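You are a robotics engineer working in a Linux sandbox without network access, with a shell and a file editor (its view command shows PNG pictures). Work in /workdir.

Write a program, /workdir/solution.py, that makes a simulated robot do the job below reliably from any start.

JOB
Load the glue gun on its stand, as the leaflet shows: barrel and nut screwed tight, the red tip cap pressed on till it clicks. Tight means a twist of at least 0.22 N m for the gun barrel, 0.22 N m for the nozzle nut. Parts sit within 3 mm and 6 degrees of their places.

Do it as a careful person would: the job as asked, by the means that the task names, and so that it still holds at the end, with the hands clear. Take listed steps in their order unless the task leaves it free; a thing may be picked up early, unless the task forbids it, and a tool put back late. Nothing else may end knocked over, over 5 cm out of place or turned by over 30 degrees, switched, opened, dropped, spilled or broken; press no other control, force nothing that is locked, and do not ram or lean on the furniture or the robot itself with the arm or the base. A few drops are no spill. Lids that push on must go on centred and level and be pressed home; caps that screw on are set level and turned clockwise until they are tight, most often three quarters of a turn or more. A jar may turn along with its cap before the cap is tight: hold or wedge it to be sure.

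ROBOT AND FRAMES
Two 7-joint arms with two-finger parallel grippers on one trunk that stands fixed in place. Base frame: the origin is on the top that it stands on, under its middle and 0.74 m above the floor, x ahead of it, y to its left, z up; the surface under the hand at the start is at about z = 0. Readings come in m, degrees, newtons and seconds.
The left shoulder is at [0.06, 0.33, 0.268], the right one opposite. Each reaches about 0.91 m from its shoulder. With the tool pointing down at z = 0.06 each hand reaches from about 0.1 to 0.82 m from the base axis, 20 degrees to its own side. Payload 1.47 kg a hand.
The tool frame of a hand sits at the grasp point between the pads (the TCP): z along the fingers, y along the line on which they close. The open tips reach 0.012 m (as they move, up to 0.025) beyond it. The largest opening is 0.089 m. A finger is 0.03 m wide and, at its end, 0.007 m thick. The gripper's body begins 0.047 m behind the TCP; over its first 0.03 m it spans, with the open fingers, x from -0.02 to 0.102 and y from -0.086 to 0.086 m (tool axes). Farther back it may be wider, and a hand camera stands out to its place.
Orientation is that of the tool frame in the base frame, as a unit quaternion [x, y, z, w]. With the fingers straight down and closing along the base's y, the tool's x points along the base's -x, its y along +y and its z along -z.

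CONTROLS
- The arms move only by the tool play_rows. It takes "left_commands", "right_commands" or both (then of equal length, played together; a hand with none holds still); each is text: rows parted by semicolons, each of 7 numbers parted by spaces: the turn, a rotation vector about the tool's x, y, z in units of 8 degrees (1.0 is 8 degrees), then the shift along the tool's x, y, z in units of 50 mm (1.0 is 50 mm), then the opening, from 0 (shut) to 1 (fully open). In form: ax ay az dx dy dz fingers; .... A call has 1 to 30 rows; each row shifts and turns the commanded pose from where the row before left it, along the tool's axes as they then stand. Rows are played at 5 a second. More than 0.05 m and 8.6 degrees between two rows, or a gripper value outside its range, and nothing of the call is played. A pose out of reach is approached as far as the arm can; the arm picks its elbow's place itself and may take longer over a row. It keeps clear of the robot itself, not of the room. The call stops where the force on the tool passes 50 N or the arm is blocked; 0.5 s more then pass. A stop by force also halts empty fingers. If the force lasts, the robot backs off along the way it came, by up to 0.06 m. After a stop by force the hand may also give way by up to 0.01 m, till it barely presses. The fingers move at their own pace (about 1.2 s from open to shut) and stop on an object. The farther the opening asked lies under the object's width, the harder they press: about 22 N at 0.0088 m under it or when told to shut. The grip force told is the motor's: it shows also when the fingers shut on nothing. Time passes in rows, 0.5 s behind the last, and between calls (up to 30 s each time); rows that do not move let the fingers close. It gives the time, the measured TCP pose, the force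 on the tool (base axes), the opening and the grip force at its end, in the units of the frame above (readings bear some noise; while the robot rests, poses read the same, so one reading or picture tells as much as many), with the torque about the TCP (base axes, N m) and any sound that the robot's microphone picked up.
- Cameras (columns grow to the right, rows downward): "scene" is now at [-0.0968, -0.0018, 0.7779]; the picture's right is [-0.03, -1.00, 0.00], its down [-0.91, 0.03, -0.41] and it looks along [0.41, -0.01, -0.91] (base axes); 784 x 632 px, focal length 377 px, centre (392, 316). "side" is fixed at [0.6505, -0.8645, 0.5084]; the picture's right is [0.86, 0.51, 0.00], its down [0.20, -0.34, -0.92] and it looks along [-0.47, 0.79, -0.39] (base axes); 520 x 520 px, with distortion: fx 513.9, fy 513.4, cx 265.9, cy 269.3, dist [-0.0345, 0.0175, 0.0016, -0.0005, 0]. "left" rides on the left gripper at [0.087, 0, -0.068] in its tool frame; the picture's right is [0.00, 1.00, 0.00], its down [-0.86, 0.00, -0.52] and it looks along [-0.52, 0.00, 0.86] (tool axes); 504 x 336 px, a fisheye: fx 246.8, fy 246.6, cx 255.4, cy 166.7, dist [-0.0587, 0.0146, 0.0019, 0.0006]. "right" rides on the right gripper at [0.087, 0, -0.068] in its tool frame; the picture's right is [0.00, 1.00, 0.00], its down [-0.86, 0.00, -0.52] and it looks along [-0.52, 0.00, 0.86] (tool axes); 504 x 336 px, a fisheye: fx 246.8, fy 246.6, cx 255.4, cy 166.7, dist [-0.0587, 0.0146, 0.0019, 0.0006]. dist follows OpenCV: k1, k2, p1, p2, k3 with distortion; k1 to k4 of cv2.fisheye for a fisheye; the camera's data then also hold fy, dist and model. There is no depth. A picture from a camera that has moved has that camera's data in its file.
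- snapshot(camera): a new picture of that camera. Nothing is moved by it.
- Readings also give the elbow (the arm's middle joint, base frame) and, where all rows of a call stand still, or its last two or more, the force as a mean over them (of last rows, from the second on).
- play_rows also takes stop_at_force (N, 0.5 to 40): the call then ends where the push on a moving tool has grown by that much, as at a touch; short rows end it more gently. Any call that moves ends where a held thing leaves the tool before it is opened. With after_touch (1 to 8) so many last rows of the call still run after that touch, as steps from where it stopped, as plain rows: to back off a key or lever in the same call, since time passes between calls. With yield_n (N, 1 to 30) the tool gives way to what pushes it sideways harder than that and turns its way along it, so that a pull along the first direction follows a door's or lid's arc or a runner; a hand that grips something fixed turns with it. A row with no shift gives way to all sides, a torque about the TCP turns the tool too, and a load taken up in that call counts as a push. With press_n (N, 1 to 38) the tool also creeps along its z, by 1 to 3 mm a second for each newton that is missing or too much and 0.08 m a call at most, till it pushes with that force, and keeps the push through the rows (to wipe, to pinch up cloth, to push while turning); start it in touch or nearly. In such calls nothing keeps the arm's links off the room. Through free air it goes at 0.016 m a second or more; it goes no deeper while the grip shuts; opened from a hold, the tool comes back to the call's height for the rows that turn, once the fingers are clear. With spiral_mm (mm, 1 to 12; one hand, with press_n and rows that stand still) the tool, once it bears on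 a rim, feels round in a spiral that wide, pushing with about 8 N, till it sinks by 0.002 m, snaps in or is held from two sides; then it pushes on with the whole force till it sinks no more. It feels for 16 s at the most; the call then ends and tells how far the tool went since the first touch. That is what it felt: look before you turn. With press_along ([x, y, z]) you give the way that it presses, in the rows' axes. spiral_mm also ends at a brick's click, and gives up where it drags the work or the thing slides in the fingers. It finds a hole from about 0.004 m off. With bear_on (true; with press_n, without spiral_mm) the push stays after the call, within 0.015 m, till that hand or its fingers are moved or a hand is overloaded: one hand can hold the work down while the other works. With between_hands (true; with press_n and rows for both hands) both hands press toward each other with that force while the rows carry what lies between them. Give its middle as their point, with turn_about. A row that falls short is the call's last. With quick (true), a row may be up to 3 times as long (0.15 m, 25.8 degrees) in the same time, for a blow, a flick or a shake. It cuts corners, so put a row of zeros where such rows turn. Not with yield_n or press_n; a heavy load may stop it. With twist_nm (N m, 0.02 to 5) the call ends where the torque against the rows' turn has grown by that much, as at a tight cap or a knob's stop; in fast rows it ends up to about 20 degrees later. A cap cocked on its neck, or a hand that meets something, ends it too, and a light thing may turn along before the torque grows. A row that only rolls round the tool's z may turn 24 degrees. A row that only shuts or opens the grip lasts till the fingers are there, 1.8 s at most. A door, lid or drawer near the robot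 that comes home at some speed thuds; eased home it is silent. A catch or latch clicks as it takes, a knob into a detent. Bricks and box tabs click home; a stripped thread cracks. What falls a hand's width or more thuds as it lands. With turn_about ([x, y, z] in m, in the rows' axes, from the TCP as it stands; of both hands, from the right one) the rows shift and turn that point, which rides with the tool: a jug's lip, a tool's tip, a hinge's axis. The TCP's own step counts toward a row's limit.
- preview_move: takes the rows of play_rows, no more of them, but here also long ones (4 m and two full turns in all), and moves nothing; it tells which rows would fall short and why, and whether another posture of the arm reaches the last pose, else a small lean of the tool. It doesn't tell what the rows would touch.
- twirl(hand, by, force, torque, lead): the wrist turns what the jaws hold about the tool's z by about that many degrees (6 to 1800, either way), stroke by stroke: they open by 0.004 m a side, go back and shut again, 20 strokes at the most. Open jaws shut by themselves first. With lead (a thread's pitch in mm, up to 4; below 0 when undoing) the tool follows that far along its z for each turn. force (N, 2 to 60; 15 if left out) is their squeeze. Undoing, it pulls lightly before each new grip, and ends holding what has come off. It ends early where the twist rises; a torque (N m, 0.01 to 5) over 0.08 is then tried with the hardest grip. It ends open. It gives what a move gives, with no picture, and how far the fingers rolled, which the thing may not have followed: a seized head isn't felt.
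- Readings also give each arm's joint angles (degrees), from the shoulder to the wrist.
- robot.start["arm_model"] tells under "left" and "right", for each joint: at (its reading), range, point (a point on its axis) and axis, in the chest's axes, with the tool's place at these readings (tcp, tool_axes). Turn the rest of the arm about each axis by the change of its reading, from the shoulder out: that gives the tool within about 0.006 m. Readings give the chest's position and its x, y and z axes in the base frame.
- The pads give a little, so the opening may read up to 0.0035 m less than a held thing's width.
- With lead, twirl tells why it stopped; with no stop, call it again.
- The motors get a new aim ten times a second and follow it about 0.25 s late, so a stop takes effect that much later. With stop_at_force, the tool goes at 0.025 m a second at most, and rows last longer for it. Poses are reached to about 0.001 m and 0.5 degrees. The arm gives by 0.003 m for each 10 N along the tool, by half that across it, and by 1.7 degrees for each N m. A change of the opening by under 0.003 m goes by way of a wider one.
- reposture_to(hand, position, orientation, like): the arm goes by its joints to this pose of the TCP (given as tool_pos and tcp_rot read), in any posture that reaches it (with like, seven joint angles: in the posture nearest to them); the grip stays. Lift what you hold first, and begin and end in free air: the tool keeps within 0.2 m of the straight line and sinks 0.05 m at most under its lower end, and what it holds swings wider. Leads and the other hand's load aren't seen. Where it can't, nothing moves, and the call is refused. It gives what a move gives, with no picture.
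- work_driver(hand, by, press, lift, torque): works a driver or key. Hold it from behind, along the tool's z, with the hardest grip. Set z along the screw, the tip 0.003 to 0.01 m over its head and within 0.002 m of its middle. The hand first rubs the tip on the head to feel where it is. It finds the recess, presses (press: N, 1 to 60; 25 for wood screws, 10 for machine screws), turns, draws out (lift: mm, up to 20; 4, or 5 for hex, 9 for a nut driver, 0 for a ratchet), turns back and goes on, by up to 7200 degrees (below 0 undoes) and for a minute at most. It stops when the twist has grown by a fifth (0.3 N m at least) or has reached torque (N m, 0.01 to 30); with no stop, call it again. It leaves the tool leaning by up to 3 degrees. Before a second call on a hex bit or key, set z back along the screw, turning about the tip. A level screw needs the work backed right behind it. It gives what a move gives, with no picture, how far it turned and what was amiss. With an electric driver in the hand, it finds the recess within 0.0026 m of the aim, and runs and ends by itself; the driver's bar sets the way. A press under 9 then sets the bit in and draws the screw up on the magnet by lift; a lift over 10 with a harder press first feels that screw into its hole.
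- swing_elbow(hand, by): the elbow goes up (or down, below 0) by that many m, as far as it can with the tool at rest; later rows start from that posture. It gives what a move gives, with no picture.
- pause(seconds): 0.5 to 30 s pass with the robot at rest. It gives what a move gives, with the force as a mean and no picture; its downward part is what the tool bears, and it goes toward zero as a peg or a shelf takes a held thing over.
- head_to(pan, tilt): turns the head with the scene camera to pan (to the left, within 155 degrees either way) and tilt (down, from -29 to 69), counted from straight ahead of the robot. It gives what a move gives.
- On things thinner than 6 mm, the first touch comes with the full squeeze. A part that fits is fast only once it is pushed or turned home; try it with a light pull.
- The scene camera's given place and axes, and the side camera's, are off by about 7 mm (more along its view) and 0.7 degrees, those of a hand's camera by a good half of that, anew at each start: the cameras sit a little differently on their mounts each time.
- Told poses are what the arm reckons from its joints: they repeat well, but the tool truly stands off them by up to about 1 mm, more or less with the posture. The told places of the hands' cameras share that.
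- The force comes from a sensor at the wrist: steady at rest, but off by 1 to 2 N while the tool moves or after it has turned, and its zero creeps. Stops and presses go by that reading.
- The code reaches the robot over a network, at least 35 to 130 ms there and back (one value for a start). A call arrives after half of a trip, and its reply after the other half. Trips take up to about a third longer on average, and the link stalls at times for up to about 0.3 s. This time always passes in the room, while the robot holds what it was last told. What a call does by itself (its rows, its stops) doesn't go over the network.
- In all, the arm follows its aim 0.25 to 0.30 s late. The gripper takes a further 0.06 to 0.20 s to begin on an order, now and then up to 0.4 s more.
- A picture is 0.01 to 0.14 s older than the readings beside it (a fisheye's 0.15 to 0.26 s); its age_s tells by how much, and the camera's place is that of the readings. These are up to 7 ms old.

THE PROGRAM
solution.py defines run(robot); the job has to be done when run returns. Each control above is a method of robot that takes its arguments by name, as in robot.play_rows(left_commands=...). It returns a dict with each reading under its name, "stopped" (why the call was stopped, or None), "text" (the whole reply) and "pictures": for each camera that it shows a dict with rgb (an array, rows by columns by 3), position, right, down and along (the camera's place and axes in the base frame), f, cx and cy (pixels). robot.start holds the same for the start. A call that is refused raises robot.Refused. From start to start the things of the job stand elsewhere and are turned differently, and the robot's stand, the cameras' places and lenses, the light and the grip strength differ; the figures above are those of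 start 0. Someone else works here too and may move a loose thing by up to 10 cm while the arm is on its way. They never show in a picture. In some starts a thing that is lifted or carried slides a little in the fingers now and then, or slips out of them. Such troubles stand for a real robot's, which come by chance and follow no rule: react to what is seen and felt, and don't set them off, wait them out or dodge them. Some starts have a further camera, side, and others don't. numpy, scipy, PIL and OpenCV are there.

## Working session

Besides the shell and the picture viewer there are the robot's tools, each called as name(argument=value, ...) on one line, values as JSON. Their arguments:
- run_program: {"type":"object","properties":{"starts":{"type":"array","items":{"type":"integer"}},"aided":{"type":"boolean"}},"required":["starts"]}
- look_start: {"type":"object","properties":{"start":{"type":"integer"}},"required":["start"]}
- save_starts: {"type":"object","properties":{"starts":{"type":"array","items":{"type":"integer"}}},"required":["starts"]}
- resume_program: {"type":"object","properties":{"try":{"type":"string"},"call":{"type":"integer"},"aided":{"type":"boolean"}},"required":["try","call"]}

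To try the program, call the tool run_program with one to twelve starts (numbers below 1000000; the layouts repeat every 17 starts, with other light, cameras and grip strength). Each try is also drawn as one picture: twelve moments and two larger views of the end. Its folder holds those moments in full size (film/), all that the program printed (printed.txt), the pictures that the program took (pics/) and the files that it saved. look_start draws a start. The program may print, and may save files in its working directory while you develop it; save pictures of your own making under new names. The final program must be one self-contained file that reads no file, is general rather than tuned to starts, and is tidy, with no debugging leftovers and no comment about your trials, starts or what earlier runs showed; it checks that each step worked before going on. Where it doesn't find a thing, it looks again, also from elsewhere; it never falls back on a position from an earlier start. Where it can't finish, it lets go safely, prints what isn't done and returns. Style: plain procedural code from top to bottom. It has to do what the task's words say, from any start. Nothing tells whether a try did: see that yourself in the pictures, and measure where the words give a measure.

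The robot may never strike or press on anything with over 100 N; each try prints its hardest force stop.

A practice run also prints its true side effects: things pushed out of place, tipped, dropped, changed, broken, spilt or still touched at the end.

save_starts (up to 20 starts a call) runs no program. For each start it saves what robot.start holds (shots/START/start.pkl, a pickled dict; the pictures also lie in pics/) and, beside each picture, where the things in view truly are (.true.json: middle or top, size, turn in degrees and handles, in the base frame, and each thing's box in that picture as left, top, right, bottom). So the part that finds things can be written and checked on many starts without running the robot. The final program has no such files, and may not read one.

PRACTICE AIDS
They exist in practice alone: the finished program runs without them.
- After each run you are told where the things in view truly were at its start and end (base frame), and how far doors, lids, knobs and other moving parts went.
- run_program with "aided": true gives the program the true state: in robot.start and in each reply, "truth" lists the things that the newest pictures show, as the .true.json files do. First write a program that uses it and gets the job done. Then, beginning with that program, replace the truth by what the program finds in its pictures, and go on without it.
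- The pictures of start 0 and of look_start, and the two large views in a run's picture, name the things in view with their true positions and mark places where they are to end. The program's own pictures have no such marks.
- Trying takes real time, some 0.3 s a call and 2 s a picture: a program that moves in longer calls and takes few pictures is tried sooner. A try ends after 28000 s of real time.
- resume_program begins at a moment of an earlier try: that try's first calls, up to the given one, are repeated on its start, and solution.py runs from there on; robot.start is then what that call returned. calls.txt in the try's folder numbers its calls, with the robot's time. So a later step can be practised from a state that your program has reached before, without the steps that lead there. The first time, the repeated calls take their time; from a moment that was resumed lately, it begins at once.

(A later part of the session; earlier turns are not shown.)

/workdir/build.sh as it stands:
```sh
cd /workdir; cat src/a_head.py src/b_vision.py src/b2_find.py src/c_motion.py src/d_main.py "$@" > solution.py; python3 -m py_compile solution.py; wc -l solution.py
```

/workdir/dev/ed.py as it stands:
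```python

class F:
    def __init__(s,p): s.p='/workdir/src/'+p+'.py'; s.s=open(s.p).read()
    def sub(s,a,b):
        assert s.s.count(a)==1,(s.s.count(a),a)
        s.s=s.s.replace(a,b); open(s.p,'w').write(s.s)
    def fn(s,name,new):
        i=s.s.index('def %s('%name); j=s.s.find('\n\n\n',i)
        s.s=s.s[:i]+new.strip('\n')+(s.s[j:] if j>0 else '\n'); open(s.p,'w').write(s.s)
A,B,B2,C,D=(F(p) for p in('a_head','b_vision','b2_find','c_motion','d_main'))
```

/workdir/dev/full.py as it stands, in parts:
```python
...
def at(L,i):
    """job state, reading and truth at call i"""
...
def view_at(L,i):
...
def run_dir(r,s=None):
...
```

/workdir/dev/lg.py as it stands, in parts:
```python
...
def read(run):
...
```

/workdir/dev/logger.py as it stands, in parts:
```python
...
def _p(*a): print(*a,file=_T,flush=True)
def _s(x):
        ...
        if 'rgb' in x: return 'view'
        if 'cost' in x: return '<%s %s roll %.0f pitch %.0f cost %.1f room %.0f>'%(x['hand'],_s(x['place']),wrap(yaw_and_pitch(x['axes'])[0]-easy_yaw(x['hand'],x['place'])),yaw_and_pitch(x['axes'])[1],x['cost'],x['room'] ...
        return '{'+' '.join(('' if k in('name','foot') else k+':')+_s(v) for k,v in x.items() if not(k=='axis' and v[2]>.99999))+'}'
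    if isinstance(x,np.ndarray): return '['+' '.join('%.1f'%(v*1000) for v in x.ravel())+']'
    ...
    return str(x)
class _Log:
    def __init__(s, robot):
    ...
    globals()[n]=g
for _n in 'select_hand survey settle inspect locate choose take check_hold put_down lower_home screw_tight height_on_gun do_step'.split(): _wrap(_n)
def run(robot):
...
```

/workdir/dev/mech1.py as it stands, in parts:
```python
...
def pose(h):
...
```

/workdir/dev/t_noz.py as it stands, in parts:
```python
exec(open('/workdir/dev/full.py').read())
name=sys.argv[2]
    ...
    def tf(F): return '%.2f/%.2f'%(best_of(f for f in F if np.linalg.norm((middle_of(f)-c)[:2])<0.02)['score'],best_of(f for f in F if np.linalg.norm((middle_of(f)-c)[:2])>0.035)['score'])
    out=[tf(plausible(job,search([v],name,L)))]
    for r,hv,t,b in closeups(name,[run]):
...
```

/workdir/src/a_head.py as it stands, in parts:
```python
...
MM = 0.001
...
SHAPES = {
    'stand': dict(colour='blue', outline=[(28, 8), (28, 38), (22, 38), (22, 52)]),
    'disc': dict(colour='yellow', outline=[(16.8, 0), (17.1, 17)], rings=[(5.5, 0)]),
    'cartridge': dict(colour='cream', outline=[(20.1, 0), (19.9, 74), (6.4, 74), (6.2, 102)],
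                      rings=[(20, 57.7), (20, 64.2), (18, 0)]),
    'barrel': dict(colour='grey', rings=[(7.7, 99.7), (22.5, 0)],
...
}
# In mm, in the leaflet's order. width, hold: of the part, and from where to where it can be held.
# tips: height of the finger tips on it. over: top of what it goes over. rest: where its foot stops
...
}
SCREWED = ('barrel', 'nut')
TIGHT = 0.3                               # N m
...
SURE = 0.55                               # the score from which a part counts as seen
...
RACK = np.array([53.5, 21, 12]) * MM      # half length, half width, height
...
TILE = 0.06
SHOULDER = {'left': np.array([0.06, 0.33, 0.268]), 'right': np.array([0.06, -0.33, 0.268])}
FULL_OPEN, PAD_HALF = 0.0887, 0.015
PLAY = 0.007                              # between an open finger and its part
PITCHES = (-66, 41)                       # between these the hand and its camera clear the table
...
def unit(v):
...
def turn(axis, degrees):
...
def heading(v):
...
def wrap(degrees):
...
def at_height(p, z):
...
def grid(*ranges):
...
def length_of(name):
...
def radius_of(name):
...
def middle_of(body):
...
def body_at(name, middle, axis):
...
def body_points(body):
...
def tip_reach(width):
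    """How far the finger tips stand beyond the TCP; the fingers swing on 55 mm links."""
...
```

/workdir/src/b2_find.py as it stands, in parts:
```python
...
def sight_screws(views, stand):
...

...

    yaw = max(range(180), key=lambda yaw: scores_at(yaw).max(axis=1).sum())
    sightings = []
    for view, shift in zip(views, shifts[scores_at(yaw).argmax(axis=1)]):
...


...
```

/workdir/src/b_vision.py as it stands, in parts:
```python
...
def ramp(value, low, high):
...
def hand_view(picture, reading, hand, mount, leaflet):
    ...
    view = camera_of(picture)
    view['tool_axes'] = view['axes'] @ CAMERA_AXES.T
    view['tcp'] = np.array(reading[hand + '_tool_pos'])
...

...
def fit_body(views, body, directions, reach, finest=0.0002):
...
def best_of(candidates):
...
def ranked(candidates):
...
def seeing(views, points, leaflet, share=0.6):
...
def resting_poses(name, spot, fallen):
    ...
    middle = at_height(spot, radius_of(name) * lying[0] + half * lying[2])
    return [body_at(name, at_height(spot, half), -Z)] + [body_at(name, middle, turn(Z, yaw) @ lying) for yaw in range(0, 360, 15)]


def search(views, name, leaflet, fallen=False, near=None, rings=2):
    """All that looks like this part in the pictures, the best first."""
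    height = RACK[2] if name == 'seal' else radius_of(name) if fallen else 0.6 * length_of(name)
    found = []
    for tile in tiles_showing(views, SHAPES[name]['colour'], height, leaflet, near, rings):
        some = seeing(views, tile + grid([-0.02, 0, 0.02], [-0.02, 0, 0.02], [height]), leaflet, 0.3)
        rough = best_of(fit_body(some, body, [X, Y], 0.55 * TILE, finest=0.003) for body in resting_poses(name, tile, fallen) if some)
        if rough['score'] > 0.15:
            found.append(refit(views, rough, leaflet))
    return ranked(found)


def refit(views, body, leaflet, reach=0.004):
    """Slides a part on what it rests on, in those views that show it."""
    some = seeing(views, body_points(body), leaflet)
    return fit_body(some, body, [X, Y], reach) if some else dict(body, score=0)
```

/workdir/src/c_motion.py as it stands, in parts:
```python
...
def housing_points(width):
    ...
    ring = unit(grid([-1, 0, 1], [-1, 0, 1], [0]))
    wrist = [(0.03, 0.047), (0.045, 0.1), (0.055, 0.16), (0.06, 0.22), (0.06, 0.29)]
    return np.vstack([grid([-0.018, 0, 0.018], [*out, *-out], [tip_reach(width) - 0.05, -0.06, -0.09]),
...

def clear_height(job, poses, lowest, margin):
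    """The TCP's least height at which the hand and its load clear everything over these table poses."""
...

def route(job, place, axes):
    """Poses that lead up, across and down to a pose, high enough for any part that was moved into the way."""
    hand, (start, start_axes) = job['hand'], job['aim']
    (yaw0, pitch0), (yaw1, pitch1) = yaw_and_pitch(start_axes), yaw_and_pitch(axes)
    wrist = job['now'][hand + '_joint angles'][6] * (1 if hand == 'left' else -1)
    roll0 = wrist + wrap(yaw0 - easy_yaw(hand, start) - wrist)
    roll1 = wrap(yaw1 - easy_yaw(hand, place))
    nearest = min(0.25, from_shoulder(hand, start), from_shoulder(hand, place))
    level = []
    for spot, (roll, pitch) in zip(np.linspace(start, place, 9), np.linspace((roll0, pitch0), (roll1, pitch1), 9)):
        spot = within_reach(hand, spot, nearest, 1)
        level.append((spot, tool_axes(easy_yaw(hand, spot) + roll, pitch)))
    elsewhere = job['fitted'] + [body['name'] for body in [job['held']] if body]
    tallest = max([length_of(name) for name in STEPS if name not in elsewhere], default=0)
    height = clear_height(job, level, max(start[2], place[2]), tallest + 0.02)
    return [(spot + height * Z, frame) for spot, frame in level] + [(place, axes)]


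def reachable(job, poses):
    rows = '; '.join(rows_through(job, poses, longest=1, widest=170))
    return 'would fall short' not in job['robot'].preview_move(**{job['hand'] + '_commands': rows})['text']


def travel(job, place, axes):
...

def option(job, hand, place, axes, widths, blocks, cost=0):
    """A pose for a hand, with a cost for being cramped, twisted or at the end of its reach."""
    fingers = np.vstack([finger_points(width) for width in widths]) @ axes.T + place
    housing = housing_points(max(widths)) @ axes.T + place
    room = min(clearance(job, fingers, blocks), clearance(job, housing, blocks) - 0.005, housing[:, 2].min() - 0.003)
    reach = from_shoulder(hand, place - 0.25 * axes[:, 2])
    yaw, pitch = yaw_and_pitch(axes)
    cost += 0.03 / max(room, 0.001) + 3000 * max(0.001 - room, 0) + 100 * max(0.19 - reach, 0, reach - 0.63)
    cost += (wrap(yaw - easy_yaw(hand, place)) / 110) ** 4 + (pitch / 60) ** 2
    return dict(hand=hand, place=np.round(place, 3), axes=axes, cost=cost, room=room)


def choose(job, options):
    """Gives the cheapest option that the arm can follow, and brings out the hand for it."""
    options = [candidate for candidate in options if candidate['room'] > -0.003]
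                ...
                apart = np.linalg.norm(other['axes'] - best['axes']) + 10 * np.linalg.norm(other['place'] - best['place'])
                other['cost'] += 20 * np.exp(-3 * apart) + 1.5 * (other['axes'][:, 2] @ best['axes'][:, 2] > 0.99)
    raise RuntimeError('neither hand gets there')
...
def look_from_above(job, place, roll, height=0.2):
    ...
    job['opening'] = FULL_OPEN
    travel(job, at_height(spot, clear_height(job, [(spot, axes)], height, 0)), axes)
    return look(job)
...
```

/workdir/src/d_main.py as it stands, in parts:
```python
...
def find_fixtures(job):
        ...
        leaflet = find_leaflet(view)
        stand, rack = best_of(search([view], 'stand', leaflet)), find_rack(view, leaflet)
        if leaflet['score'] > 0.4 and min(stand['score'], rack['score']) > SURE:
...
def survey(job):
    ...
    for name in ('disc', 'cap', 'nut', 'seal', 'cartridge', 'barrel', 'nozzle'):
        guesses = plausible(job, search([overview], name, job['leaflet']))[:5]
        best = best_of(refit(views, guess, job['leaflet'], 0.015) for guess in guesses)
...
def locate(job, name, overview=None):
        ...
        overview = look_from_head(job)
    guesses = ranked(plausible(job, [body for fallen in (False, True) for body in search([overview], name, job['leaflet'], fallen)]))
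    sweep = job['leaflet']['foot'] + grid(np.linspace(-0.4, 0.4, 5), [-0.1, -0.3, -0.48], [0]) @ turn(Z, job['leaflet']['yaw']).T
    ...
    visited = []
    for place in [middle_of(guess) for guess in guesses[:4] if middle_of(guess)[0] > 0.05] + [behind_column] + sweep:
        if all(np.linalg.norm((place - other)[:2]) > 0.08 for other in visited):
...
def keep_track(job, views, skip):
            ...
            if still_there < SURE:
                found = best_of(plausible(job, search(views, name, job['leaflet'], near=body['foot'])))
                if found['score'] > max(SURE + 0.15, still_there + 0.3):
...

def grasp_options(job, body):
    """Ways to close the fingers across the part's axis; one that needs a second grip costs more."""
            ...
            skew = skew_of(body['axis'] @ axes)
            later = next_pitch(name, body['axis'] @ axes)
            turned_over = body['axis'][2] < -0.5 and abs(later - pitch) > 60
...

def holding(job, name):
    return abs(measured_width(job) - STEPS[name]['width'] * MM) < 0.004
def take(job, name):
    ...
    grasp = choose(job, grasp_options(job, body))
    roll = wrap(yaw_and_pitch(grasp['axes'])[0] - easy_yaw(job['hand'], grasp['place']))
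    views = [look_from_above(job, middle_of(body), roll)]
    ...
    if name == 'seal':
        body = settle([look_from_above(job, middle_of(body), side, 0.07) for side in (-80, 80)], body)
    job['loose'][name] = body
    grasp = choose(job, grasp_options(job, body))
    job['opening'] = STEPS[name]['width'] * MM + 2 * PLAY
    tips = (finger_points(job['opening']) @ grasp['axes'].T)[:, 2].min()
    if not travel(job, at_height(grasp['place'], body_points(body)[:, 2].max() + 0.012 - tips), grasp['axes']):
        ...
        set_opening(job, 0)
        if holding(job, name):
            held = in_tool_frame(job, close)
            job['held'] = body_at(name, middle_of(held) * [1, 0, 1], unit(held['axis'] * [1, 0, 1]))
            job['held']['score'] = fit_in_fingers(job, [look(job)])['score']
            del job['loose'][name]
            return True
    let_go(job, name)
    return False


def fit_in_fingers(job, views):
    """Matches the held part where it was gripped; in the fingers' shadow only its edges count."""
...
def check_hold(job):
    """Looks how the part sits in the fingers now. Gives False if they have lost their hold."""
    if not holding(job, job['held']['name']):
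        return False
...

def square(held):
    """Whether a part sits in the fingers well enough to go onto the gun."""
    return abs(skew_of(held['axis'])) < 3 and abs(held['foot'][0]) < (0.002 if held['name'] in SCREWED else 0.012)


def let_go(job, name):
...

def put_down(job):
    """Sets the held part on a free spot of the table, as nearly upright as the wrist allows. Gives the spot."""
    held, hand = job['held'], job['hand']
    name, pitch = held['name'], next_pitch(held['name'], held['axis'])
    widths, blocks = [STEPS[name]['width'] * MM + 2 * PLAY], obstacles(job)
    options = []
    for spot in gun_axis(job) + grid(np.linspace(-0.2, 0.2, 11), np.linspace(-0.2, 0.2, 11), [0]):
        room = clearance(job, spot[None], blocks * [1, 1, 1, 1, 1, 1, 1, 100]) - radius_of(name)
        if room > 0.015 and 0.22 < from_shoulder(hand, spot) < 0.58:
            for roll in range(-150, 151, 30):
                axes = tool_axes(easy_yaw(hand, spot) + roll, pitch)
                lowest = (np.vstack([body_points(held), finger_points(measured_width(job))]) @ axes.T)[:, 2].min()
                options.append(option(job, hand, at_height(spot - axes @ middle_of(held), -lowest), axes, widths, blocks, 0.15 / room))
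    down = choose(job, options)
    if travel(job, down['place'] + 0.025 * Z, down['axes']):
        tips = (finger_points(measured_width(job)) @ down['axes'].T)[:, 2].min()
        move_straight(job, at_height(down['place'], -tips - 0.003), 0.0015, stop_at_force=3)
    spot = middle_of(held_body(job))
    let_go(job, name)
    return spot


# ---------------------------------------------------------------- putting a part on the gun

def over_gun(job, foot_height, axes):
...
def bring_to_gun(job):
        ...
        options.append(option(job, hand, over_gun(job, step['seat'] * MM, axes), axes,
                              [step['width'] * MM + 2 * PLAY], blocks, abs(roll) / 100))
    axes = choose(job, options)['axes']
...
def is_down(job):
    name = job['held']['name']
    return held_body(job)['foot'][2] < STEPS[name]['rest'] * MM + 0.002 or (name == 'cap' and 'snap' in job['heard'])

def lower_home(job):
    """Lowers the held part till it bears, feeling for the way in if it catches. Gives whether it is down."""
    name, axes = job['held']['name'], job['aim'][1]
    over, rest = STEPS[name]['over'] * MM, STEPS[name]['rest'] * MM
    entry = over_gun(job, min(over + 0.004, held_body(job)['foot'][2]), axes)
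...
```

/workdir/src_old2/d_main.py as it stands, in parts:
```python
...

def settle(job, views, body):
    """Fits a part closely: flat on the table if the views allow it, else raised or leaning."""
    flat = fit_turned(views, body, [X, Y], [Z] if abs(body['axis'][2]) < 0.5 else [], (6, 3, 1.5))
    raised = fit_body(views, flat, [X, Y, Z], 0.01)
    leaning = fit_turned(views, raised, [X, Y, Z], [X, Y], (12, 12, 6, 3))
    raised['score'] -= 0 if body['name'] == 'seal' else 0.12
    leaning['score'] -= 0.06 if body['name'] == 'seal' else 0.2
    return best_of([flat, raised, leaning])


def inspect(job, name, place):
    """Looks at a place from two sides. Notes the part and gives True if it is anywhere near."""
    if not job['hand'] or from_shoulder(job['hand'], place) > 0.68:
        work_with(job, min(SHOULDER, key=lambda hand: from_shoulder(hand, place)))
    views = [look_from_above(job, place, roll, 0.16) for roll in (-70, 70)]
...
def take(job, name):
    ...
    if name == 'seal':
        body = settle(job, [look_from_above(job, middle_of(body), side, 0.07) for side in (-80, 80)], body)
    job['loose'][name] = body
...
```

```bash
cd /workdir && python3 - <<'EOF'
exec(open('dev/ed.py').read())
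i=A.s.index("# In mm, in the leaflet's order."); j=A.s.index("SCREWED =")
A.sub(A.s[i:j],'''# In mm. width: between the pads. hold: the stretch of the part's axis that they may cover. tips: where
# on it the finger tips go. The first grip is for mounting; the others get a fallen part out of a corner.
GRIPS = {
    'disc': [dict(width=34, hold=(0, 17), tips=3), dict(width=17.5, hold=(0, 17), tips=8.5, ends=True)],
    'cartridge': [dict(width=39.5, hold=(0, 73), tips=46), dict(width=12.5, hold=(75, 102), tips=92)],
    'barrel': [dict(width=51.5, hold=(20, 89), tips=60), dict(width=24, hold=(91, 100), tips=107)],
    'seal': [dict(width=21.5, hold=(0, 6), tips=1)],
    'nozzle': [dict(width=12.2, hold=(11, 44), tips=18)],
    'nut': [dict(width=34, hold=(0, 28), tips=6), dict(width=29, hold=(0, 28), tips=14, ends=True)],
    'cap': [dict(width=13.6, hold=(0, 19), tips=3), dict(width=19.5, hold=(0, 19), tips=9.5, ends=True)],
}
# In mm, in the leaflet's order. over: top of what the part goes over. rest: where its foot stops when
# it is lowered. seat: where its foot ends.
STEPS = {
    'disc': dict(over=64, rest=52, seat=52),
    'cartridge': dict(over=70, rest=52, seat=52),
    'barrel': dict(over=154, rest=47.5, seat=41),
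    'seal': dict(over=154, rest=141, seat=141),
    'nozzle': dict(over=154, rest=147, seat=147),
    'nut': dict(over=215, rest=140.5, seat=132),
    'cap': dict(over=215, rest=203, seat=203),
}
''')

B.sub("    return [body_at(name, at_height(spot, half), -Z)] + [body_at(name, middle, turn(Z, yaw) @ lying) for yaw in range(0, 360, 15)]",
"    yaws = range(0, 360, 10 if half > 0.03 else 20)\n    return [body_at(name, at_height(spot, half), -Z)] + [body_at(name, middle, turn(Z, yaw) @ lying) for yaw in yaws]")
B.fn('refit','''
def refit(views, body, leaflet, reach=0.004):
    """Slides and turns a part on what it rests on, in those views that show it."""
    some = seeing(views, body_points(body), leaflet)
    body = fit_body(some, body, [X, Y], reach) if some else dict(body, score=0)
    return fit_turned(some, body, [X, Y], [Z], (6, 3, 1.5)) if body['score'] > 0.25 and abs(body['axis'][2]) < 0.5 else body
''')

C.fn('tool_axes','''
def tool_axes(yaw, pitch=0, bank=0):
    """Fingers down, the hand's camera looking along yaw; pitch leans the fingers that way, bank across it."""
    return turn(Z, yaw) @ turn(X, bank) @ turn(Y, 180 - pitch)
''')
C.fn('yaw_and_pitch','''
def angles_of(axes):
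    """Gives yaw, pitch and bank."""
    yaw, bank, tilt = Rotation.from_matrix(axes).as_euler('ZXY', degrees=True)
    return yaw, wrap(180 - tilt), bank
''')
C.sub("(0.06, 0.22), (0.06, 0.29)]","(0.06, 0.22), (0.08, 0.29)]")
C.fn('clear_height','''
def clear_height(job, poses, over_table):
    """The TCP's least height at which the hand and its load clear everything in these poses."""
    width = max(job['opening'], measured_width(job))
    points = np.vstack([finger_points(width), housing_points(width)] + [body_points(body) for body in [job['held']] if body])
    swept = np.vstack([points @ axes.T + at_height(place, 0) for place, axes in poses])
    height, blocks = over_table - swept[:, 2].min(), obstacles(job)
    while height < 0.38 and clearance(job, swept + height * Z, blocks) < 0.02:
        height += 0.01
    return height
''')
C.fn('route','''
def route(job, place, axes):
    """Poses that lead up, across and down to a pose.

    A load is kept as low as the way allows. The empty hand passes over any part, wherever that may stand by now.
    """
    hand, (start, start_axes) = job['hand'], job['aim']
    first, last = np.array(angles_of(start_axes)), np.array(angles_of(axes))
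    wrist = job['now'][hand + '_joint angles'][6] * (1 if hand == 'left' else -1)
    first[0] = wrist + wrap(first[0] - easy_yaw(hand, start) - wrist)
    last[0] = wrap(last[0] - easy_yaw(hand, place))
    nearest = min(0.25, from_shoulder(hand, start), from_shoulder(hand, place))
    count = min(int(max(np.linalg.norm((place - start)[:2]) / 0.04, np.abs(last - first).max() / 16)) + 2, 13)
    level = []
    for spot, (roll, pitch, bank) in zip(np.linspace(start, place, count), np.linspace(first, last, count)):
        spot = within_reach(hand, spot, nearest, 1)
        level.append((spot, tool_axes(easy_yaw(hand, spot) + roll, pitch, bank)))
    tallest = 0 if job['held'] else max([length_of(name) for name in STEPS if name not in job['fitted']], default=0)
    needed = np.array([start[2], *[clear_height(job, leg, tallest + 0.02) for leg in zip(level, level[1:])], place[2]])
    heights = np.minimum(np.maximum.accumulate(needed), np.maximum.accumulate(needed[::-1])[::-1])
    return [(spot + height * Z, frame) for (spot, frame), *pair in zip(level, heights, heights[1:])
            for height in dict.fromkeys(pair)][1:]
''')
C.fn('option','''
def option(job, hand, place, axes, widths, blocks, cost=0):
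    """A pose for a hand, with a cost for being cramped, twisted, at the end of its reach or near the other arm."""
    fingers = np.vstack([finger_points(width) for width in widths]) @ axes.T + place
    housing = housing_points(max(widths)) @ axes.T + place
    room = min(clearance(job, fingers, blocks), clearance(job, housing, blocks) - 0.003, housing[:, 2].min())
    wrist = place - 0.25 * axes[:, 2]
    reach, to_other = from_shoulder(hand, wrist), from_shoulder(hand, wrist * [1, -1, 1])
    yaw, pitch, bank = angles_of(axes)
    cost += 0.03 / max(room, 0.003) + 5000 * max(0.004 - room, 0)
    cost += 300 * max(0.18 - reach, 0, reach - 0.65) + 200 * max(0.3 - to_other, 0)
    cost += (wrap(yaw - easy_yaw(hand, place)) / 110) ** 4 + (pitch / 60) ** 2 + (bank / 15) ** 2
    return dict(hand=hand, place=np.round(place, 3), axes=axes, cost=cost, room=room)
''')
C.sub("""                other['cost'] += 20 * np.exp(-3 * apart) + 1.5 * (other['axes'][:, 2] @ best['axes'][:, 2] > 0.99)""",
"""                other['cost'] += 20 * np.exp(-3 * apart) + 3 * (other['axes'][:, 2] @ best['axes'][:, 2] > 0.99)""")
C.sub("at_height(spot, clear_height(job, [(spot, axes)], height, 0))","at_height(spot, max(height, clear_height(job, [(spot, axes)], 0)))")

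D.fn('plausible','''
def plausible(job, bodies, core=0.5):
    """Leaves out those whose core would sit inside something else."""
    return [body for body in bodies if body['name'] == 'seal' or clearance(
        job, middle_of(body) + np.vstack([(body_points(body) - middle_of(body)) * share for share in (0, core / 2, core)]),
        obstacles(job, body['name'])) > -0.003]
''')
D.fn('settle','''
def settle(job, views, body):
    """Fits a part closely: as it was found if the views allow it, else raised or leaning."""
    views = seeing(views, body_points(body), job['leaflet'])
    if len(views) < 2:
        return body
    raised = fit_body(views, body, [X, Y, Z], 0.012)
    across = unit(np.cross(body['axis'], X if abs(body['axis'][2]) > 0.5 else Z))
    leaning = fit_turned(views, raised, [X, Y, Z], [across, np.cross(across, body['axis'])], (12, 12, 6, 3))
    raised['score'] -= 0.06 if body['name'] == 'seal' else 0.12
    leaning['score'] -= 0.1 if body['name'] == 'seal' else 0.2
    fits = [body, raised, leaning]
    return best_of(fits if from_gun(job, body['foot']) < 0.01 else plausible(job, fits, 0.9))
''')
D.fn('inspect','''
def inspect(job, name, place, again=True):
    """Looks at a place from two sides. Notes the part and gives True if it is anywhere near."""
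    hand = job['hand']
    if not hand or from_shoulder(hand, place) > 0.68 or from_shoulder(hand, place * [1, -1, 1]) < 0.25:
        work_with(job, min(SHOULDER, key=lambda hand: from_shoulder(hand, place)))
    views = [look_from_above(job, place, roll, 0.16) for roll in (-70, 70)]
    guesses = plausible(job, search(views, name, job['leaflet'], near=place))
    if name != 'seal':
        near, rings = (middle_of(guesses[0]), 0) if best_of(guesses)['score'] > 0.75 else (place, 2)
        guesses += plausible(job, search(views, name, job['leaflet'], True, near, rings))
    if name == job['step'] and from_gun(job, place) < 0.05:
        guesses.append(search_gun(job, views, name))
    found = best_of(settle(job, views, guess) for guess in ranked(guesses)[:4])
    if again and found['score'] > SURE - 0.15 and np.linalg.norm((middle_of(found) - place)[:2]) > 0.04:
        return inspect(job, name, middle_of(found), False)
    if found['score'] > SURE:
        job['loose'][name] = found
        keep_track(job, views, name)
    return found['score'] > SURE
''')
D.fn('grip_on','''
def grip_on(body, grip, axes, aside):
    """The TCP at which the pads hold enough of the part, above what it rests on and short of its foot."""
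    axis, up, (low, high) = body['axis'] @ axes, Z @ axes, grip['hold']
    shifts = grid(np.arange(-24, 25), [0], np.arange(-24, 25)) * MM
    tips = grip['tips'] * MM * axis + aside * X + shifts
    line = np.outer(np.linspace(low, high, 20), axis * MM) - tips[:, None]
    contact = ((np.abs(line[..., 0]) < PAD_HALF - MM) * ramp(-line[..., 2], 0, 0.005) * (line[..., 2] > -0.035)).mean(axis=1)
    lacking = np.maximum(1 - contact / min(12 / (high - low), 0.7, contact.max()), 0)
    lowest = body['foot'][2] + tips @ up - np.abs(up[:2]) @ [PAD_HALF, grip['width'] * MM / 2 + PLAY + 0.007]
    beyond = np.maximum((low + 1) * MM - tips @ axis + PAD_HALF * abs(axis[0]), 0) / MM * (body['axis'][2] > -0.5)
    cost = 20 * lacking ** 2 + 0.1 * beyond ** 2 + 20 * np.linalg.norm(shifts, axis=1)
    cost += 1000 * (lowest < max(body_points(body)[:, 2].min(), 0) + 0.0009)
    return body['foot'] + axes @ (tips[cost.argmin()] - tip_reach(grip['width'] * MM) * Z), cost.min()
''')
D.fn('grasp_options','''
def closing_directions(body, grip):
    """Yaw and bank of the ways in which the fingers can close on a part."""
    axis = body['axis']
    first = unit(np.cross(axis, Z if abs(axis[2]) < 0.999 else X))
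    directions = [axis, -axis] if 'ends' in grip else [turn(axis, angle) @ first for angle in range(0, 360, 10)]
    return [(heading(way) - 90, np.degrees(np.arcsin(way[2]))) for way in directions if abs(way[2]) < 0.51]


def grasp_options(job, body):
    """Ways to take a part; each further grip that it will need before it can be mounted costs extra."""
    name, upright = body['name'], body['axis'][2] > 0.5
    blocks = obstacles(job, name)
    blocks = blocks[gaps(at_height(middle_of(body), 0)[None], blocks)[0] > -0.003]
    pitches, asides = ((0, -12, 12, -25, 25, -38, 38), (0, -0.007, 0.007)) if upright else (range(-65, 40, 5), [0])
    options = []
    for grip in GRIPS[name][:1 if upright else None]:
        for (yaw, bank), pitch, aside in itertools.product(closing_directions(body, grip), pitches, asides):
            axes = tool_axes(yaw, pitch, bank)
            place, cost = grip_on(body, grip, axes, aside)
            held = dict(body, foot=(body['foot'] - place) @ axes, axis=body['axis'] @ axes, grip=grip)
            later, quarters = next_pitch(held)
            cost += 8 * (not square(held)) + 25 * quarters + 1.5 * (aside != 0) + (later / 60) ** 2 + max(later - 30, 0) / 5
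            if grip is GRIPS[name][0] or quarters:
                for hand, play in itertools.product(SHOULDER, (PLAY, PLAY / 2)):
                    widths = grip['width'] * MM + np.array([0, 2 * play])
                    extra = 3 * (play < PLAY) + 5 * GRIPS[name].index(grip)
                    options.append(dict(option(job, hand, place, axes, widths, blocks, cost + extra), grip=grip, play=play))
    return options
''')
D.fn('next_pitch','''
def next_pitch(held):
    """The pitch at which a held part is put down, and by how many quarter turns it is then short of upright."""
    skew = skew_of(held['axis'])
    if 'ends' in held['grip']:
        return 0, 1
    if held['name'] == 'seal':
        return (0 if abs(skew) < 50 else np.sign(skew) * 30), 0
    ways = [(wrap(skew - 90 * quarters), abs(quarters)) for quarters in (0, 1, -1, 2)]
    return next(way for way in ways if PITCHES[0] < way[0] < PITCHES[1])
''')
D.fn('holding','''
def holding(job, grip):
    return abs(measured_width(job) - grip['width'] * MM) < 0.004
''')
D.sub("wrap(yaw_and_pitch(grasp['axes'])[0]","wrap(angles_of(grasp['axes'])[0]")
D.sub("body = settle([look_from","body = settle(job, [look_from")
D.sub("    job['opening'] = STEPS[name]['width'] * MM + 2 * PLAY\n","    job['opening'] = grasp['grip']['width'] * MM + 2 * grasp['play']\n")
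D.sub("""        if holding(job, name):
            held = in_tool_frame(job, close)
            job['held'] = body_at(name, middle_of(held) * [1, 0, 1], unit(held['axis'] * [1, 0, 1]))
""","""        if holding(job, grasp['grip']):
            held = in_tool_frame(job, close)
            axis = unit(held['axis'] * (Y if 'ends' in grasp['grip'] else X + Z))
            job['held'] = dict(body_at(name, middle_of(held) * (X + Z), axis), grip=grasp['grip'])
""")
D.sub("    let_go(job, name)\n    return False\n\n\ndef fit_in","    let_go(job, name, grasp['grip'])\n    return False\n\n\ndef fit_in")
D.sub("if not holding(job, job['held']['name']):","if not holding(job, job['held']['grip']):")
D.fn('square','''
def square(held):
    """Whether a part sits in the fingers well enough to go onto the gun."""
    return -held['axis'][2] > np.cos(np.radians(3)) and abs(held['foot'][0]) < (0.002 if held['name'] in SCREWED else 0.012)
''')
D.fn('let_go','''
def let_go(job, name, grip):
    """Opens the fingers and lifts them off the part."""
    set_opening(job, max(measured_width(job), grip['width'] * MM) + 2 * PLAY)
    job['held'] = None
    lift(job, length_of(name) - GRIPS[name][0]['tips'] * MM + 0.015, 0.02)
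''')
D.fn('put_down','''
def put_down(job):
    """Sets the held part on a free spot of the table, as nearly upright as the wrist allows. Gives the spot."""
    held, hand = job['held'], job['hand']
    pitch, quarters = next_pitch(held)
    widths, blocks = [held['grip']['width'] * MM + 2 * PLAY], obstacles(job)
    fingers, options = finger_points(measured_width(job)), []
    for spot in gun_axis(job) + grid(np.linspace(-0.21, 0.21, 15), np.linspace(-0.21, 0.21, 15), [0]):
        room = clearance(job, spot[None], blocks * [1, 1, 1, 1, 1, 1, 1, 100]) - radius_of(held['name'])
        for roll in range(-150, 151, 30) if room > 0.015 and 0.22 < from_shoulder(hand, spot) < 0.58 else ():
            axes = tool_axes(easy_yaw(hand, spot) + roll, pitch)
            place = at_height(spot - axes @ middle_of(held), -(np.vstack([body_points(held), fingers]) @ axes.T)[:, 2].min())
            cost = 0.15 / max(min(room, clearance(job, (body_points(held) @ axes.T + place) * (X + Y), blocks)), 0.001)
            if quarters == 1:
                pick = tool_axes(heading(axes @ held['axis']), -55)
                cost += option(job, hand, at_height(spot, 0.025), pick, widths, blocks)['cost']
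            options.append(option(job, hand, place, axes, widths, blocks, cost))
    down = choose(job, options)
    if travel(job, down['place'] + 0.02 * Z, down['axes']):
        move_straight(job, at_height(down['place'], -(fingers @ down['axes'].T)[:, 2].min() - 0.003), 0.0015, stop_at_force=3)
    spot = middle_of(held_body(job))
    let_go(job, held['name'], held['grip'])
    return spot
''')
D.sub("[step['width'] * MM + 2 * PLAY], blocks","[measured_width(job) + 2 * PLAY], blocks")
D.sub("    name, axes = job['held']['name'], job['aim'][1]\n    over","    name, grip, axes = job['held']['name'], job['held']['grip'], job['aim'][1]\n    over")
D.sub("    name = job['held']['name']\n    fast = lower_home","    name, grip = job['held']['name'], job['held']['grip']\n    fast = lower_home")
D.s=D.s.replace("holding(job, name)","holding(job, grip)"); D.sub("    let_go(job, name)\n","    let_go(job, name, grip)\n")
EOF
sed -i "s/wrap(yaw_and_pitch(x\['axes'\])\[0\]/wrap(angles_of(x['axes'])[0]/; s/yaw_and_pitch(x\['axes'\])\[1\],x\['cost'\],x\['room'\]\*1000)/*angles_of(x['axes'])[1:],x['cost'],x['room']*1000,'w%g p%g'%(x['grip']['width'],x['play']*1000) if 'grip' in x else '')/; s/pitch %.0f cost %.1f room %.0f>/pitch %.0f bank %.0f cost %.1f room %.0f %s>/; s/if not(k=='axis' and/if k!='grip' and not(k=='axis' and/" dev/logger.py
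grep -n "yaw_and_pitch\|STEPS\[.*\]\['\(width\|tips\|hold\)" src/*.py dev/logger.py; sh build.sh dev/logger.py
cat > /tmp/a.py <<'EOF'
exec(open('/workdir/dev/full.py').read())
lg=open('/workdir/dev/logger.py').read(); exec(lg[lg.index('def _s'):lg.index('class _Log')])
def show(job,b,n=3):
    t=time.time(); O=grasp_options(job,b); print(_s(b),len(O),'%.1fs'%(time.time()-t))
    for o in sorted(O,key=lambda o:o['cost'])[:n]: print('  ',_s(o),_s(dict(foot=(b['foot']-o['place'])@o['axes'])),next_pitch(dict(b,axis=b['axis']@o['axes'],grip=o['grip'])))
L=read(run_dir(11,2))
job,T=at(L,127);v=view_at(L,127); t=time.time()
F=search([v],'barrel',job['leaflet'],True); print(time.time()-t)
for f in F[:6]: print(middle_of(f)*1000,f['axis'],f['score'],len(plausible(job,[f])),len(plausible(job,[f],.9)))
show(job,body_at('barrel',np.array([.332,.085,.0272]),unit(np.array([.77,-.63,0]))))
for n in STEPS:
    job['loose'].pop(n,0)
for n in STEPS:
    P=resting_poses(n,np.array([.3,-.3,0]),True)
    if n!='seal': show(job,P[0],1); show(job,P[len(P)//2],1)
    show(job,resting_poses(n,np.array([.3,-.3,0]),False)[0],1)
L=read(run_dir(11,14)); job,T=at(L,160); show(job,job['loose']['nozzle'])
EOF
OMP_NUM_THREADS=1 python3 /tmp/a.py
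```

```text
1315 solution.py
51.894073486328125
[332.68  85.23  27.2 ] [ 0.78 -0.62  0.  ] 0.678076910802086 1 1
[332.68  85.35  27.2 ] [ 0.78 -0.62  0.  ] 0.6771465898115075 1 1
[-96.86  26.39  27.2 ] [-0.03  1.    0.  ] 0.6396353148456055 1 1
[-97.06  26.4   27.2 ] [-0.03  1.    0.  ] 0.6395841437671348 1 1
[-145.72  -55.77   27.2 ] [ 0.05 -1.    0.  ] 0.6207635731668255 1 1
[ 826.93 -483.7    27.2 ] [-0.39 -0.92  0.  ] 0.5983994814928825 1 1
{barrel [293.4 116.6 27.2] axis:[774.0 -633.2 0.0]} 2156 2.1s
   <left [341.0 65.0 44.0] roll 4 pitch 25 bank -30 cost 18.0 room 6 w51.5 p7> {[-54.8 -0.1 47.0]} (np.float64(-65.0), 0)
   <right [341.0 65.0 44.0] roll -94 pitch 25 bank -30 cost 18.5 room 6 w51.5 p7> {[-54.8 -0.1 47.0]} (np.float64(-65.0), 0)
   <left [341.0 65.0 44.0] roll 4 pitch 25 bank -30 cost 20.5 room 7 w51.5 p3.5> {[-54.8 -0.1 47.0]} (np.float64(-65.0), 0)
{disc [300.0 -300.0 17.0] axis:[-0.0 -0.0 -1000.0]} 3024 2.6s
   <right [298.0 -300.0 30.0] roll 3 pitch 25 bank 0 cost 35.4 room 36 w34 p7> {[7.3 0.3 10.9]} (np.float64(-65.0), 1)
{disc [308.0 -302.9 17.1] axis:[-939.7 342.0 0.0]} 1344 1.2s
   <right [290.0 -293.0 35.0] roll 151 pitch 25 bank -10 cost 17.2 room 28 w34 p7> {[-10.7 -0.0 25.0]} (np.float64(-64.99999999999999), 0)
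{disc [300.0 -300.0 0.0]} 3024 2.7s
   <right [300.0 -300.0 26.0] roll 43 pitch 0 bank 0 cost 0.6 room 54 w34 p7> {[0.0 0.0 26.0]} (np.float64(0.0), 0)
{cartridge [300.0 -300.0 102.0] axis:[-0.0 -0.0 -1000.0]} 6048 5.1s
   <right [314.0 -300.0 76.0] roll -7 pitch 35 bank 0 cost 34.7 room 61 w39.5 p7> {[-26.4 -0.0 -13.3]} (np.float64(-55.0), 1)
{cartridge [350.2 -308.9 20.1] axis:[-984.8 173.6 0.0]} 2156 2.0s
   <right [294.0 -292.0 40.0] roll 161 pitch 30 bank -20 cost 16.9 room 23 w39.5 p7> {[-40.0 0.4 47.4]} (np.float64(-60.0), 0)
{cartridge [300.0 -300.0 0.0]} 3024 2.6s
   <right [300.0 -300.0 70.0] roll 53 pitch 0 bank 0 cost 0.5 room 73 w39.5 p7> {[0.0 0.0 70.0]} (np.float64(0.0), 0)
{barrel [300.0 -300.0 99.7] axis:[-0.0 -0.0 -1000.0]} 6048 5.6s
   <right [311.0 -300.0 59.0] roll -7 pitch 30 bank 0 cost 34.8 room 55 w51.5 p7> {[-29.9 -0.0 -29.7]} (np.float64(-60.0), 1)
{barrel [349.1 -308.7 27.2] axis:[-984.8 173.6 0.0]} 2156 2.1s
   <right [282.0 -290.0 45.0] roll 160 pitch 25 bank -20 cost 16.7 room 26 w51.5 p7> {[-54.8 -0.2 46.5]} (np.float64(-64.99999999999999), 0)
{barrel [300.0 -300.0 0.0]} 3024 2.8s
   <right [300.0 -300.0 82.0] roll 53 pitch 0 bank 0 cost 0.5 room 74 w51.5 p7> {[0.0 0.0 82.0]} (np.float64(0.0), 0)
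{seal [300.0 -300.0 0.0]} 3024 2.8s
   <right [300.0 -300.0 26.0] roll 43 pitch 0 bank 0 cost 3.8 room 52 w21.5 p7> {[0.0 0.0 26.0]} (0, 0)
{nozzle [300.0 -300.0 66.5] axis:[-0.0 -0.0 -1000.0]} 3024 2.8s
   <right [309.0 -300.0 64.0] roll -7 pitch 30 bank 0 cost 34.9 room 60 w12.2 p7> {[-9.0 -0.0 2.3]} (np.float64(-60.0), 1)
{nozzle [332.5 -305.7 10.9] axis:[-977.5 172.4 -121.9]} 1176 1.1s
   <right [309.0 -302.0 30.0] roll -16 pitch 5 bank 0 cost 33.9 room 46 w12.2 p7> {[25.4 -0.4 16.9]} (np.float64(12.0), 1)
{nozzle [300.0 -300.0 0.0]} 3024 2.8s
   <right [300.0 -300.0 43.0] roll 53 pitch 0 bank 0 cost 0.5 room 66 w12.2 p7> {[0.0 0.0 43.0]} (np.float64(0.0), 0)
{nut [300.0 -300.0 28.3] axis:[-0.0 -0.0 -1000.0]} 3024 2.8s
   <right [307.0 -300.0 37.0] roll -7 pitch 25 bank 0 cost 35.2 room 44 w34 p7> {[-2.7 -0.0 10.8]} (np.float64(-65.0), 1)
{nut [313.3 -304.8 16.6] axis:[-939.7 342.0 0.0]} 1344 1.2s
   <right [291.0 -293.0 36.0] roll 151 pitch 25 bank -10 cost 14.6 room 29 w34 p7> {[-14.3 -0.1 28.4]} (np.float64(-64.99999999999999), 0)
{nut [300.0 -300.0 0.0]} 3024 2.8s
   <right [300.0 -300.0 30.0] roll 43 pitch 0 bank 0 cost 0.6 room 55 w34 p7> {[0.0 0.0 30.0]} (np.float64(0.0), 0)
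{cap [300.0 -300.0 19.0] axis:[-0.0 -0.0 -1000.0]} 3024 2.8s
   <right [303.0 -299.0 30.0] roll 3 pitch 25 bank 0 cost 35.4 room 37 w13.6 p7> {[1.8 0.5 11.3]} (np.float64(-65.0), 1)
{cap [308.9 -303.2 6.6] axis:[-939.7 342.0 0.0]} 1344 1.2s
   <right [298.0 -299.0 28.0] roll -27 pitch 10 bank -0 cost 34.0 room 45 w13.6 p7> {[15.3 0.3 19.0]} (np.float64(10.0), 1)
{cap [300.0 -300.0 0.0]} 3024 2.8s
   <right [300.0 -300.0 28.0] roll 43 pitch 0 bank 0 cost 0.6 room 53 w13.6 p7> {[0.0 0.0 28.0]} (np.float64(0.0), 0)
{nozzle [182.7 -85.2 10.9] axis:[-818.0 562.2 -121.9] score:1.034} 1176 1.2s
   <left [156.0 -67.0 30.0] roll 42 pitch -15 bank -0 cost 35.6 room 13 w12.2 p7> {[26.3 -0.1 26.8]} (np.float64(-8.0), 1)
   <right [163.0 -72.0 30.0] roll 77 pitch -5 bank 0 cost 35.6 room 14 w12.2 p7> {[-25.3 0.3 16.9]} (np.float64(-12.0), 1)
   <right [165.0 -73.0 30.0] roll 78 pitch -10 bank 0 cost 35.8 room 13 w12.2 p7> {[-24.5 -0.0 15.1]} (np.float64(-17.0), 1)
```

```bash
cd /workdir && python3 - <<'EOF'
exec(open('dev/ed.py').read())
B.fn('search','''
def search(views, name, leaflet, fallen=False, near=None, rings=2):
    """What looks most like this part over each tile of the table, roughly fitted, the best first."""
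    height = RACK[2] if name == 'seal' else radius_of(name) if fallen else 0.6 * length_of(name)
    found = []
    for tile in tiles_showing(views, SHAPES[name]['colour'], height, leaflet, near, rings):
        some = seeing(views, tile + grid([-0.02, 0, 0.02], [-0.02, 0, 0.02], [height]), leaflet, 0.3)
        found += ranked(fit_body(some, body, [X, Y], 0.55 * TILE, finest=0.003) for body in resting_poses(name, tile, fallen) if some)[:4]
    return distinct(body for body in found if body['score'] > 0.15)


def distinct(bodies):
    """The best first, without those that repeat a better one."""
    kept = []
    for body in ranked(bodies):
        if all(np.linalg.norm(middle_of(body) - middle_of(other)) > 0.008 or body['axis'] @ other['axis'] < 0.7 for other in kept):
            kept.append(body)
    return kept
''')
D.sub("stand, rack = best_of(search([view], 'stand', leaflet)), find_rack(view, leaflet)","stand = best_of(refit([view], rough, leaflet) for rough in search([view], 'stand', leaflet))\n        rack = find_rack(view, leaflet)")
D.sub("guesses = plausible(job, search([overview], name, job['leaflet']))[:5]","guesses = sightings(job, [overview], name)[:5]")
D.sub("def settle(job",'''def sightings(job, views, name, **where):
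    """Where the views seem to show a part, the best first."""
    return distinct(refit(views, rough, job['leaflet']) for rough in plausible(job, search(views, name, job['leaflet'], **where))[:12])


def settle(job''')
D.sub("plausible(job, search(views, name, job['leaflet'], near=place))","sightings(job, views, name, near=place)")
D.sub("plausible(job, search(views, name, job['leaflet'], True, near, rings))","sightings(job, views, name, fallen=True, near=near, rings=rings)")
D.sub("ranked(plausible(job, [body for fallen in (False, True) for body in search([overview], name, job['leaflet'], fallen)]))","distinct(sightings(job, [overview], name) + sightings(job, [overview], name, fallen=True))")
D.sub("plausible(job, search(views, name, job['leaflet'], near=body['foot']))","sightings(job, views, name, near=body['foot'])")
D.sub("for guess in guesses[:4] if middle_of(guess)[0] > 0.05]","for guess in guesses if middle_of(guess)[0] > 0.03][:8]")
D.sub("""    cost += 1000 * (lowest < max(body_points(body)[:, 2].min(), 0) + 0.0009)
    return body['foot'] + axes @ (tips[cost.argmin()] - tip_reach(grip['width'] * MM) * Z), cost.min()""",
"""    places = tips - tip_reach(grip['width'] * MM) * Z
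    toward_palm = places[:, 2] - ((body_points(body) - body['foot']) @ axes)[:, 2].min()
    cost += 1000 * ((lowest < max(body_points(body)[:, 2].min(), 0) + 0.0009) | (toward_palm > 0.035))
    return body['foot'] + axes @ places[cost.argmin()], cost.min()""")
B2.s=B2.s.replace("sightings","marks"); B2.sub("    marks = []","    marks = []")
EOF
cat > dev/drops.py <<'EOF'


_bring=bring_to_gun
_dropped=set()
_DROP=globals().get('_DROP',list(STEPS))
def bring_to_gun(job):
    name=job['held']['name']
    if name in _dropped or name not in _DROP: return _bring(job)
    _dropped.add(name)
    rng=np.random.default_rng(int(abs(job['mount']['left'][0])*1e7)+len(_dropped))
    global travel
    _travel=travel
    def t(job,place,axes):
        R=route(job,place,axes)
        far=rng.choice([0,0.012,0.03,0.05])
        k=next(i for i,(p,a) in enumerate(R) if from_gun(job,p)<0.1)
        a=rng.uniform(0,6.28); p=place+far*np.array([np.cos(a),np.sin(a),0])
        _travel(job,p,axes)
        w=measured_width(job); set_opening(job,min(w+0.02,FULL_OPEN)); lift(job,0.05); set_opening(job,0)
        _p('DROPPED',name,far)
        return False
    travel=t
    try: return _bring(job)
    finally: travel=_travel
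EOF
sh build.sh dev/logger.py dev/drops.py
cat > /tmp/a.py <<'EOF'
exec(open('/workdir/dev/full.py').read())
lg=open('/workdir/dev/logger.py').read(); exec(lg[lg.index('def _s'):lg.index('class _Log')])
def show(job,b,n=3):
    t=time.time(); O=grasp_options(job,b); print(_s(b),len(O),'%.1fs'%(time.time()-t))
    for o in sorted(O,key=lambda o:o['cost'])[:n]: print('  ',_s(o),_s(dict(foot=(b['foot']-o['place'])@o['axes'])),next_pitch(dict(b,axis=b['axis']@o['axes'],grip=o['grip'])))
L=read(run_dir(11,2))
job,T=at(L,127);v=view_at(L,127); t=time.time()
F=sightings(job,[v],'barrel',fallen=True); print(time.time()-t)
for f in F[:3]: print(middle_of(f)*1000,f['axis'],f['score'])
for n in STEPS:
    job['loose'].pop(n,0)
for n in STEPS:
    P=resting_poses(n,np.array([.35,-.3,0]),True)
    if n!='seal': show(job,P[len(P)*3//4],1)
EOF
OMP_NUM_THREADS=1 python3 /tmp/a.py
```

```text
1354 solution.py
45.96698713302612
[332.68  85.23  27.2 ] [ 0.78 -0.62  0.  ] 0.678076910802086
[-97.06  26.4   27.2 ] [-0.03  1.    0.  ] 0.6395841437671348
[65.12 -2.59 27.2 ] [-0.05 -1.    0.  ] 0.634776529728878
{disc [351.5 -291.6 17.1] axis:[-173.6 -984.8 0.0]} 1344 1.3s
   <right [347.0 -316.0 31.0] roll -103 pitch 25 bank 0 cost 11.2 room 38 w34 p7> {[-16.6 -0.2 23.1]} (np.float64(-65.0), 0)
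{cartridge [358.9 -249.8 20.1] axis:[-173.6 -984.8 0.0]} 2156 2.1s
   <right [349.0 -306.0 40.0] roll -105 pitch 25 bank 0 cost 10.8 room 47 w39.5 p7> {[-43.3 0.1 42.2]} (np.float64(-65.0), 0)
{barrel [358.7 -250.9 27.2] axis:[-173.6 -984.8 0.0]} 2156 2.1s
   <right [345.0 -329.0 38.0] roll 80 pitch -60 bank 0 cost 10.7 room 27 w51.5 p7> {[30.3 -0.1 74.1]} (np.float64(30.00000000000003), 0)
{nozzle [355.7 -267.5 10.9] axis:[-172.4 -977.5 -121.9]} 1176 1.1s
   <right [348.0 -311.0 26.0] roll 76 pitch -60 bank 0 cost 15.9 room 15 w12.2 p7> {[9.0 0.1 45.8]} (np.float64(37.00000000000003), 0)
{nut [352.5 -286.1 16.6] axis:[-173.6 -984.8 0.0]} 1344 1.3s
   <right [348.0 -311.0 36.0] roll -104 pitch 25 bank 0 cost 11.0 room 43 w34 p7> {[-14.8 -0.1 28.3]} (np.float64(-65.0), 0)
{cap [351.6 -290.6 6.6] axis:[-173.6 -984.8 0.0]} 1344 1.3s
   <right [347.0 -318.0 26.0] roll 78 pitch -60 bank 0 cost 17.0 room 15 w13.6 p7> {[-2.9 -0.2 33.7]} (np.float64(30.00000000000003), 0)
```

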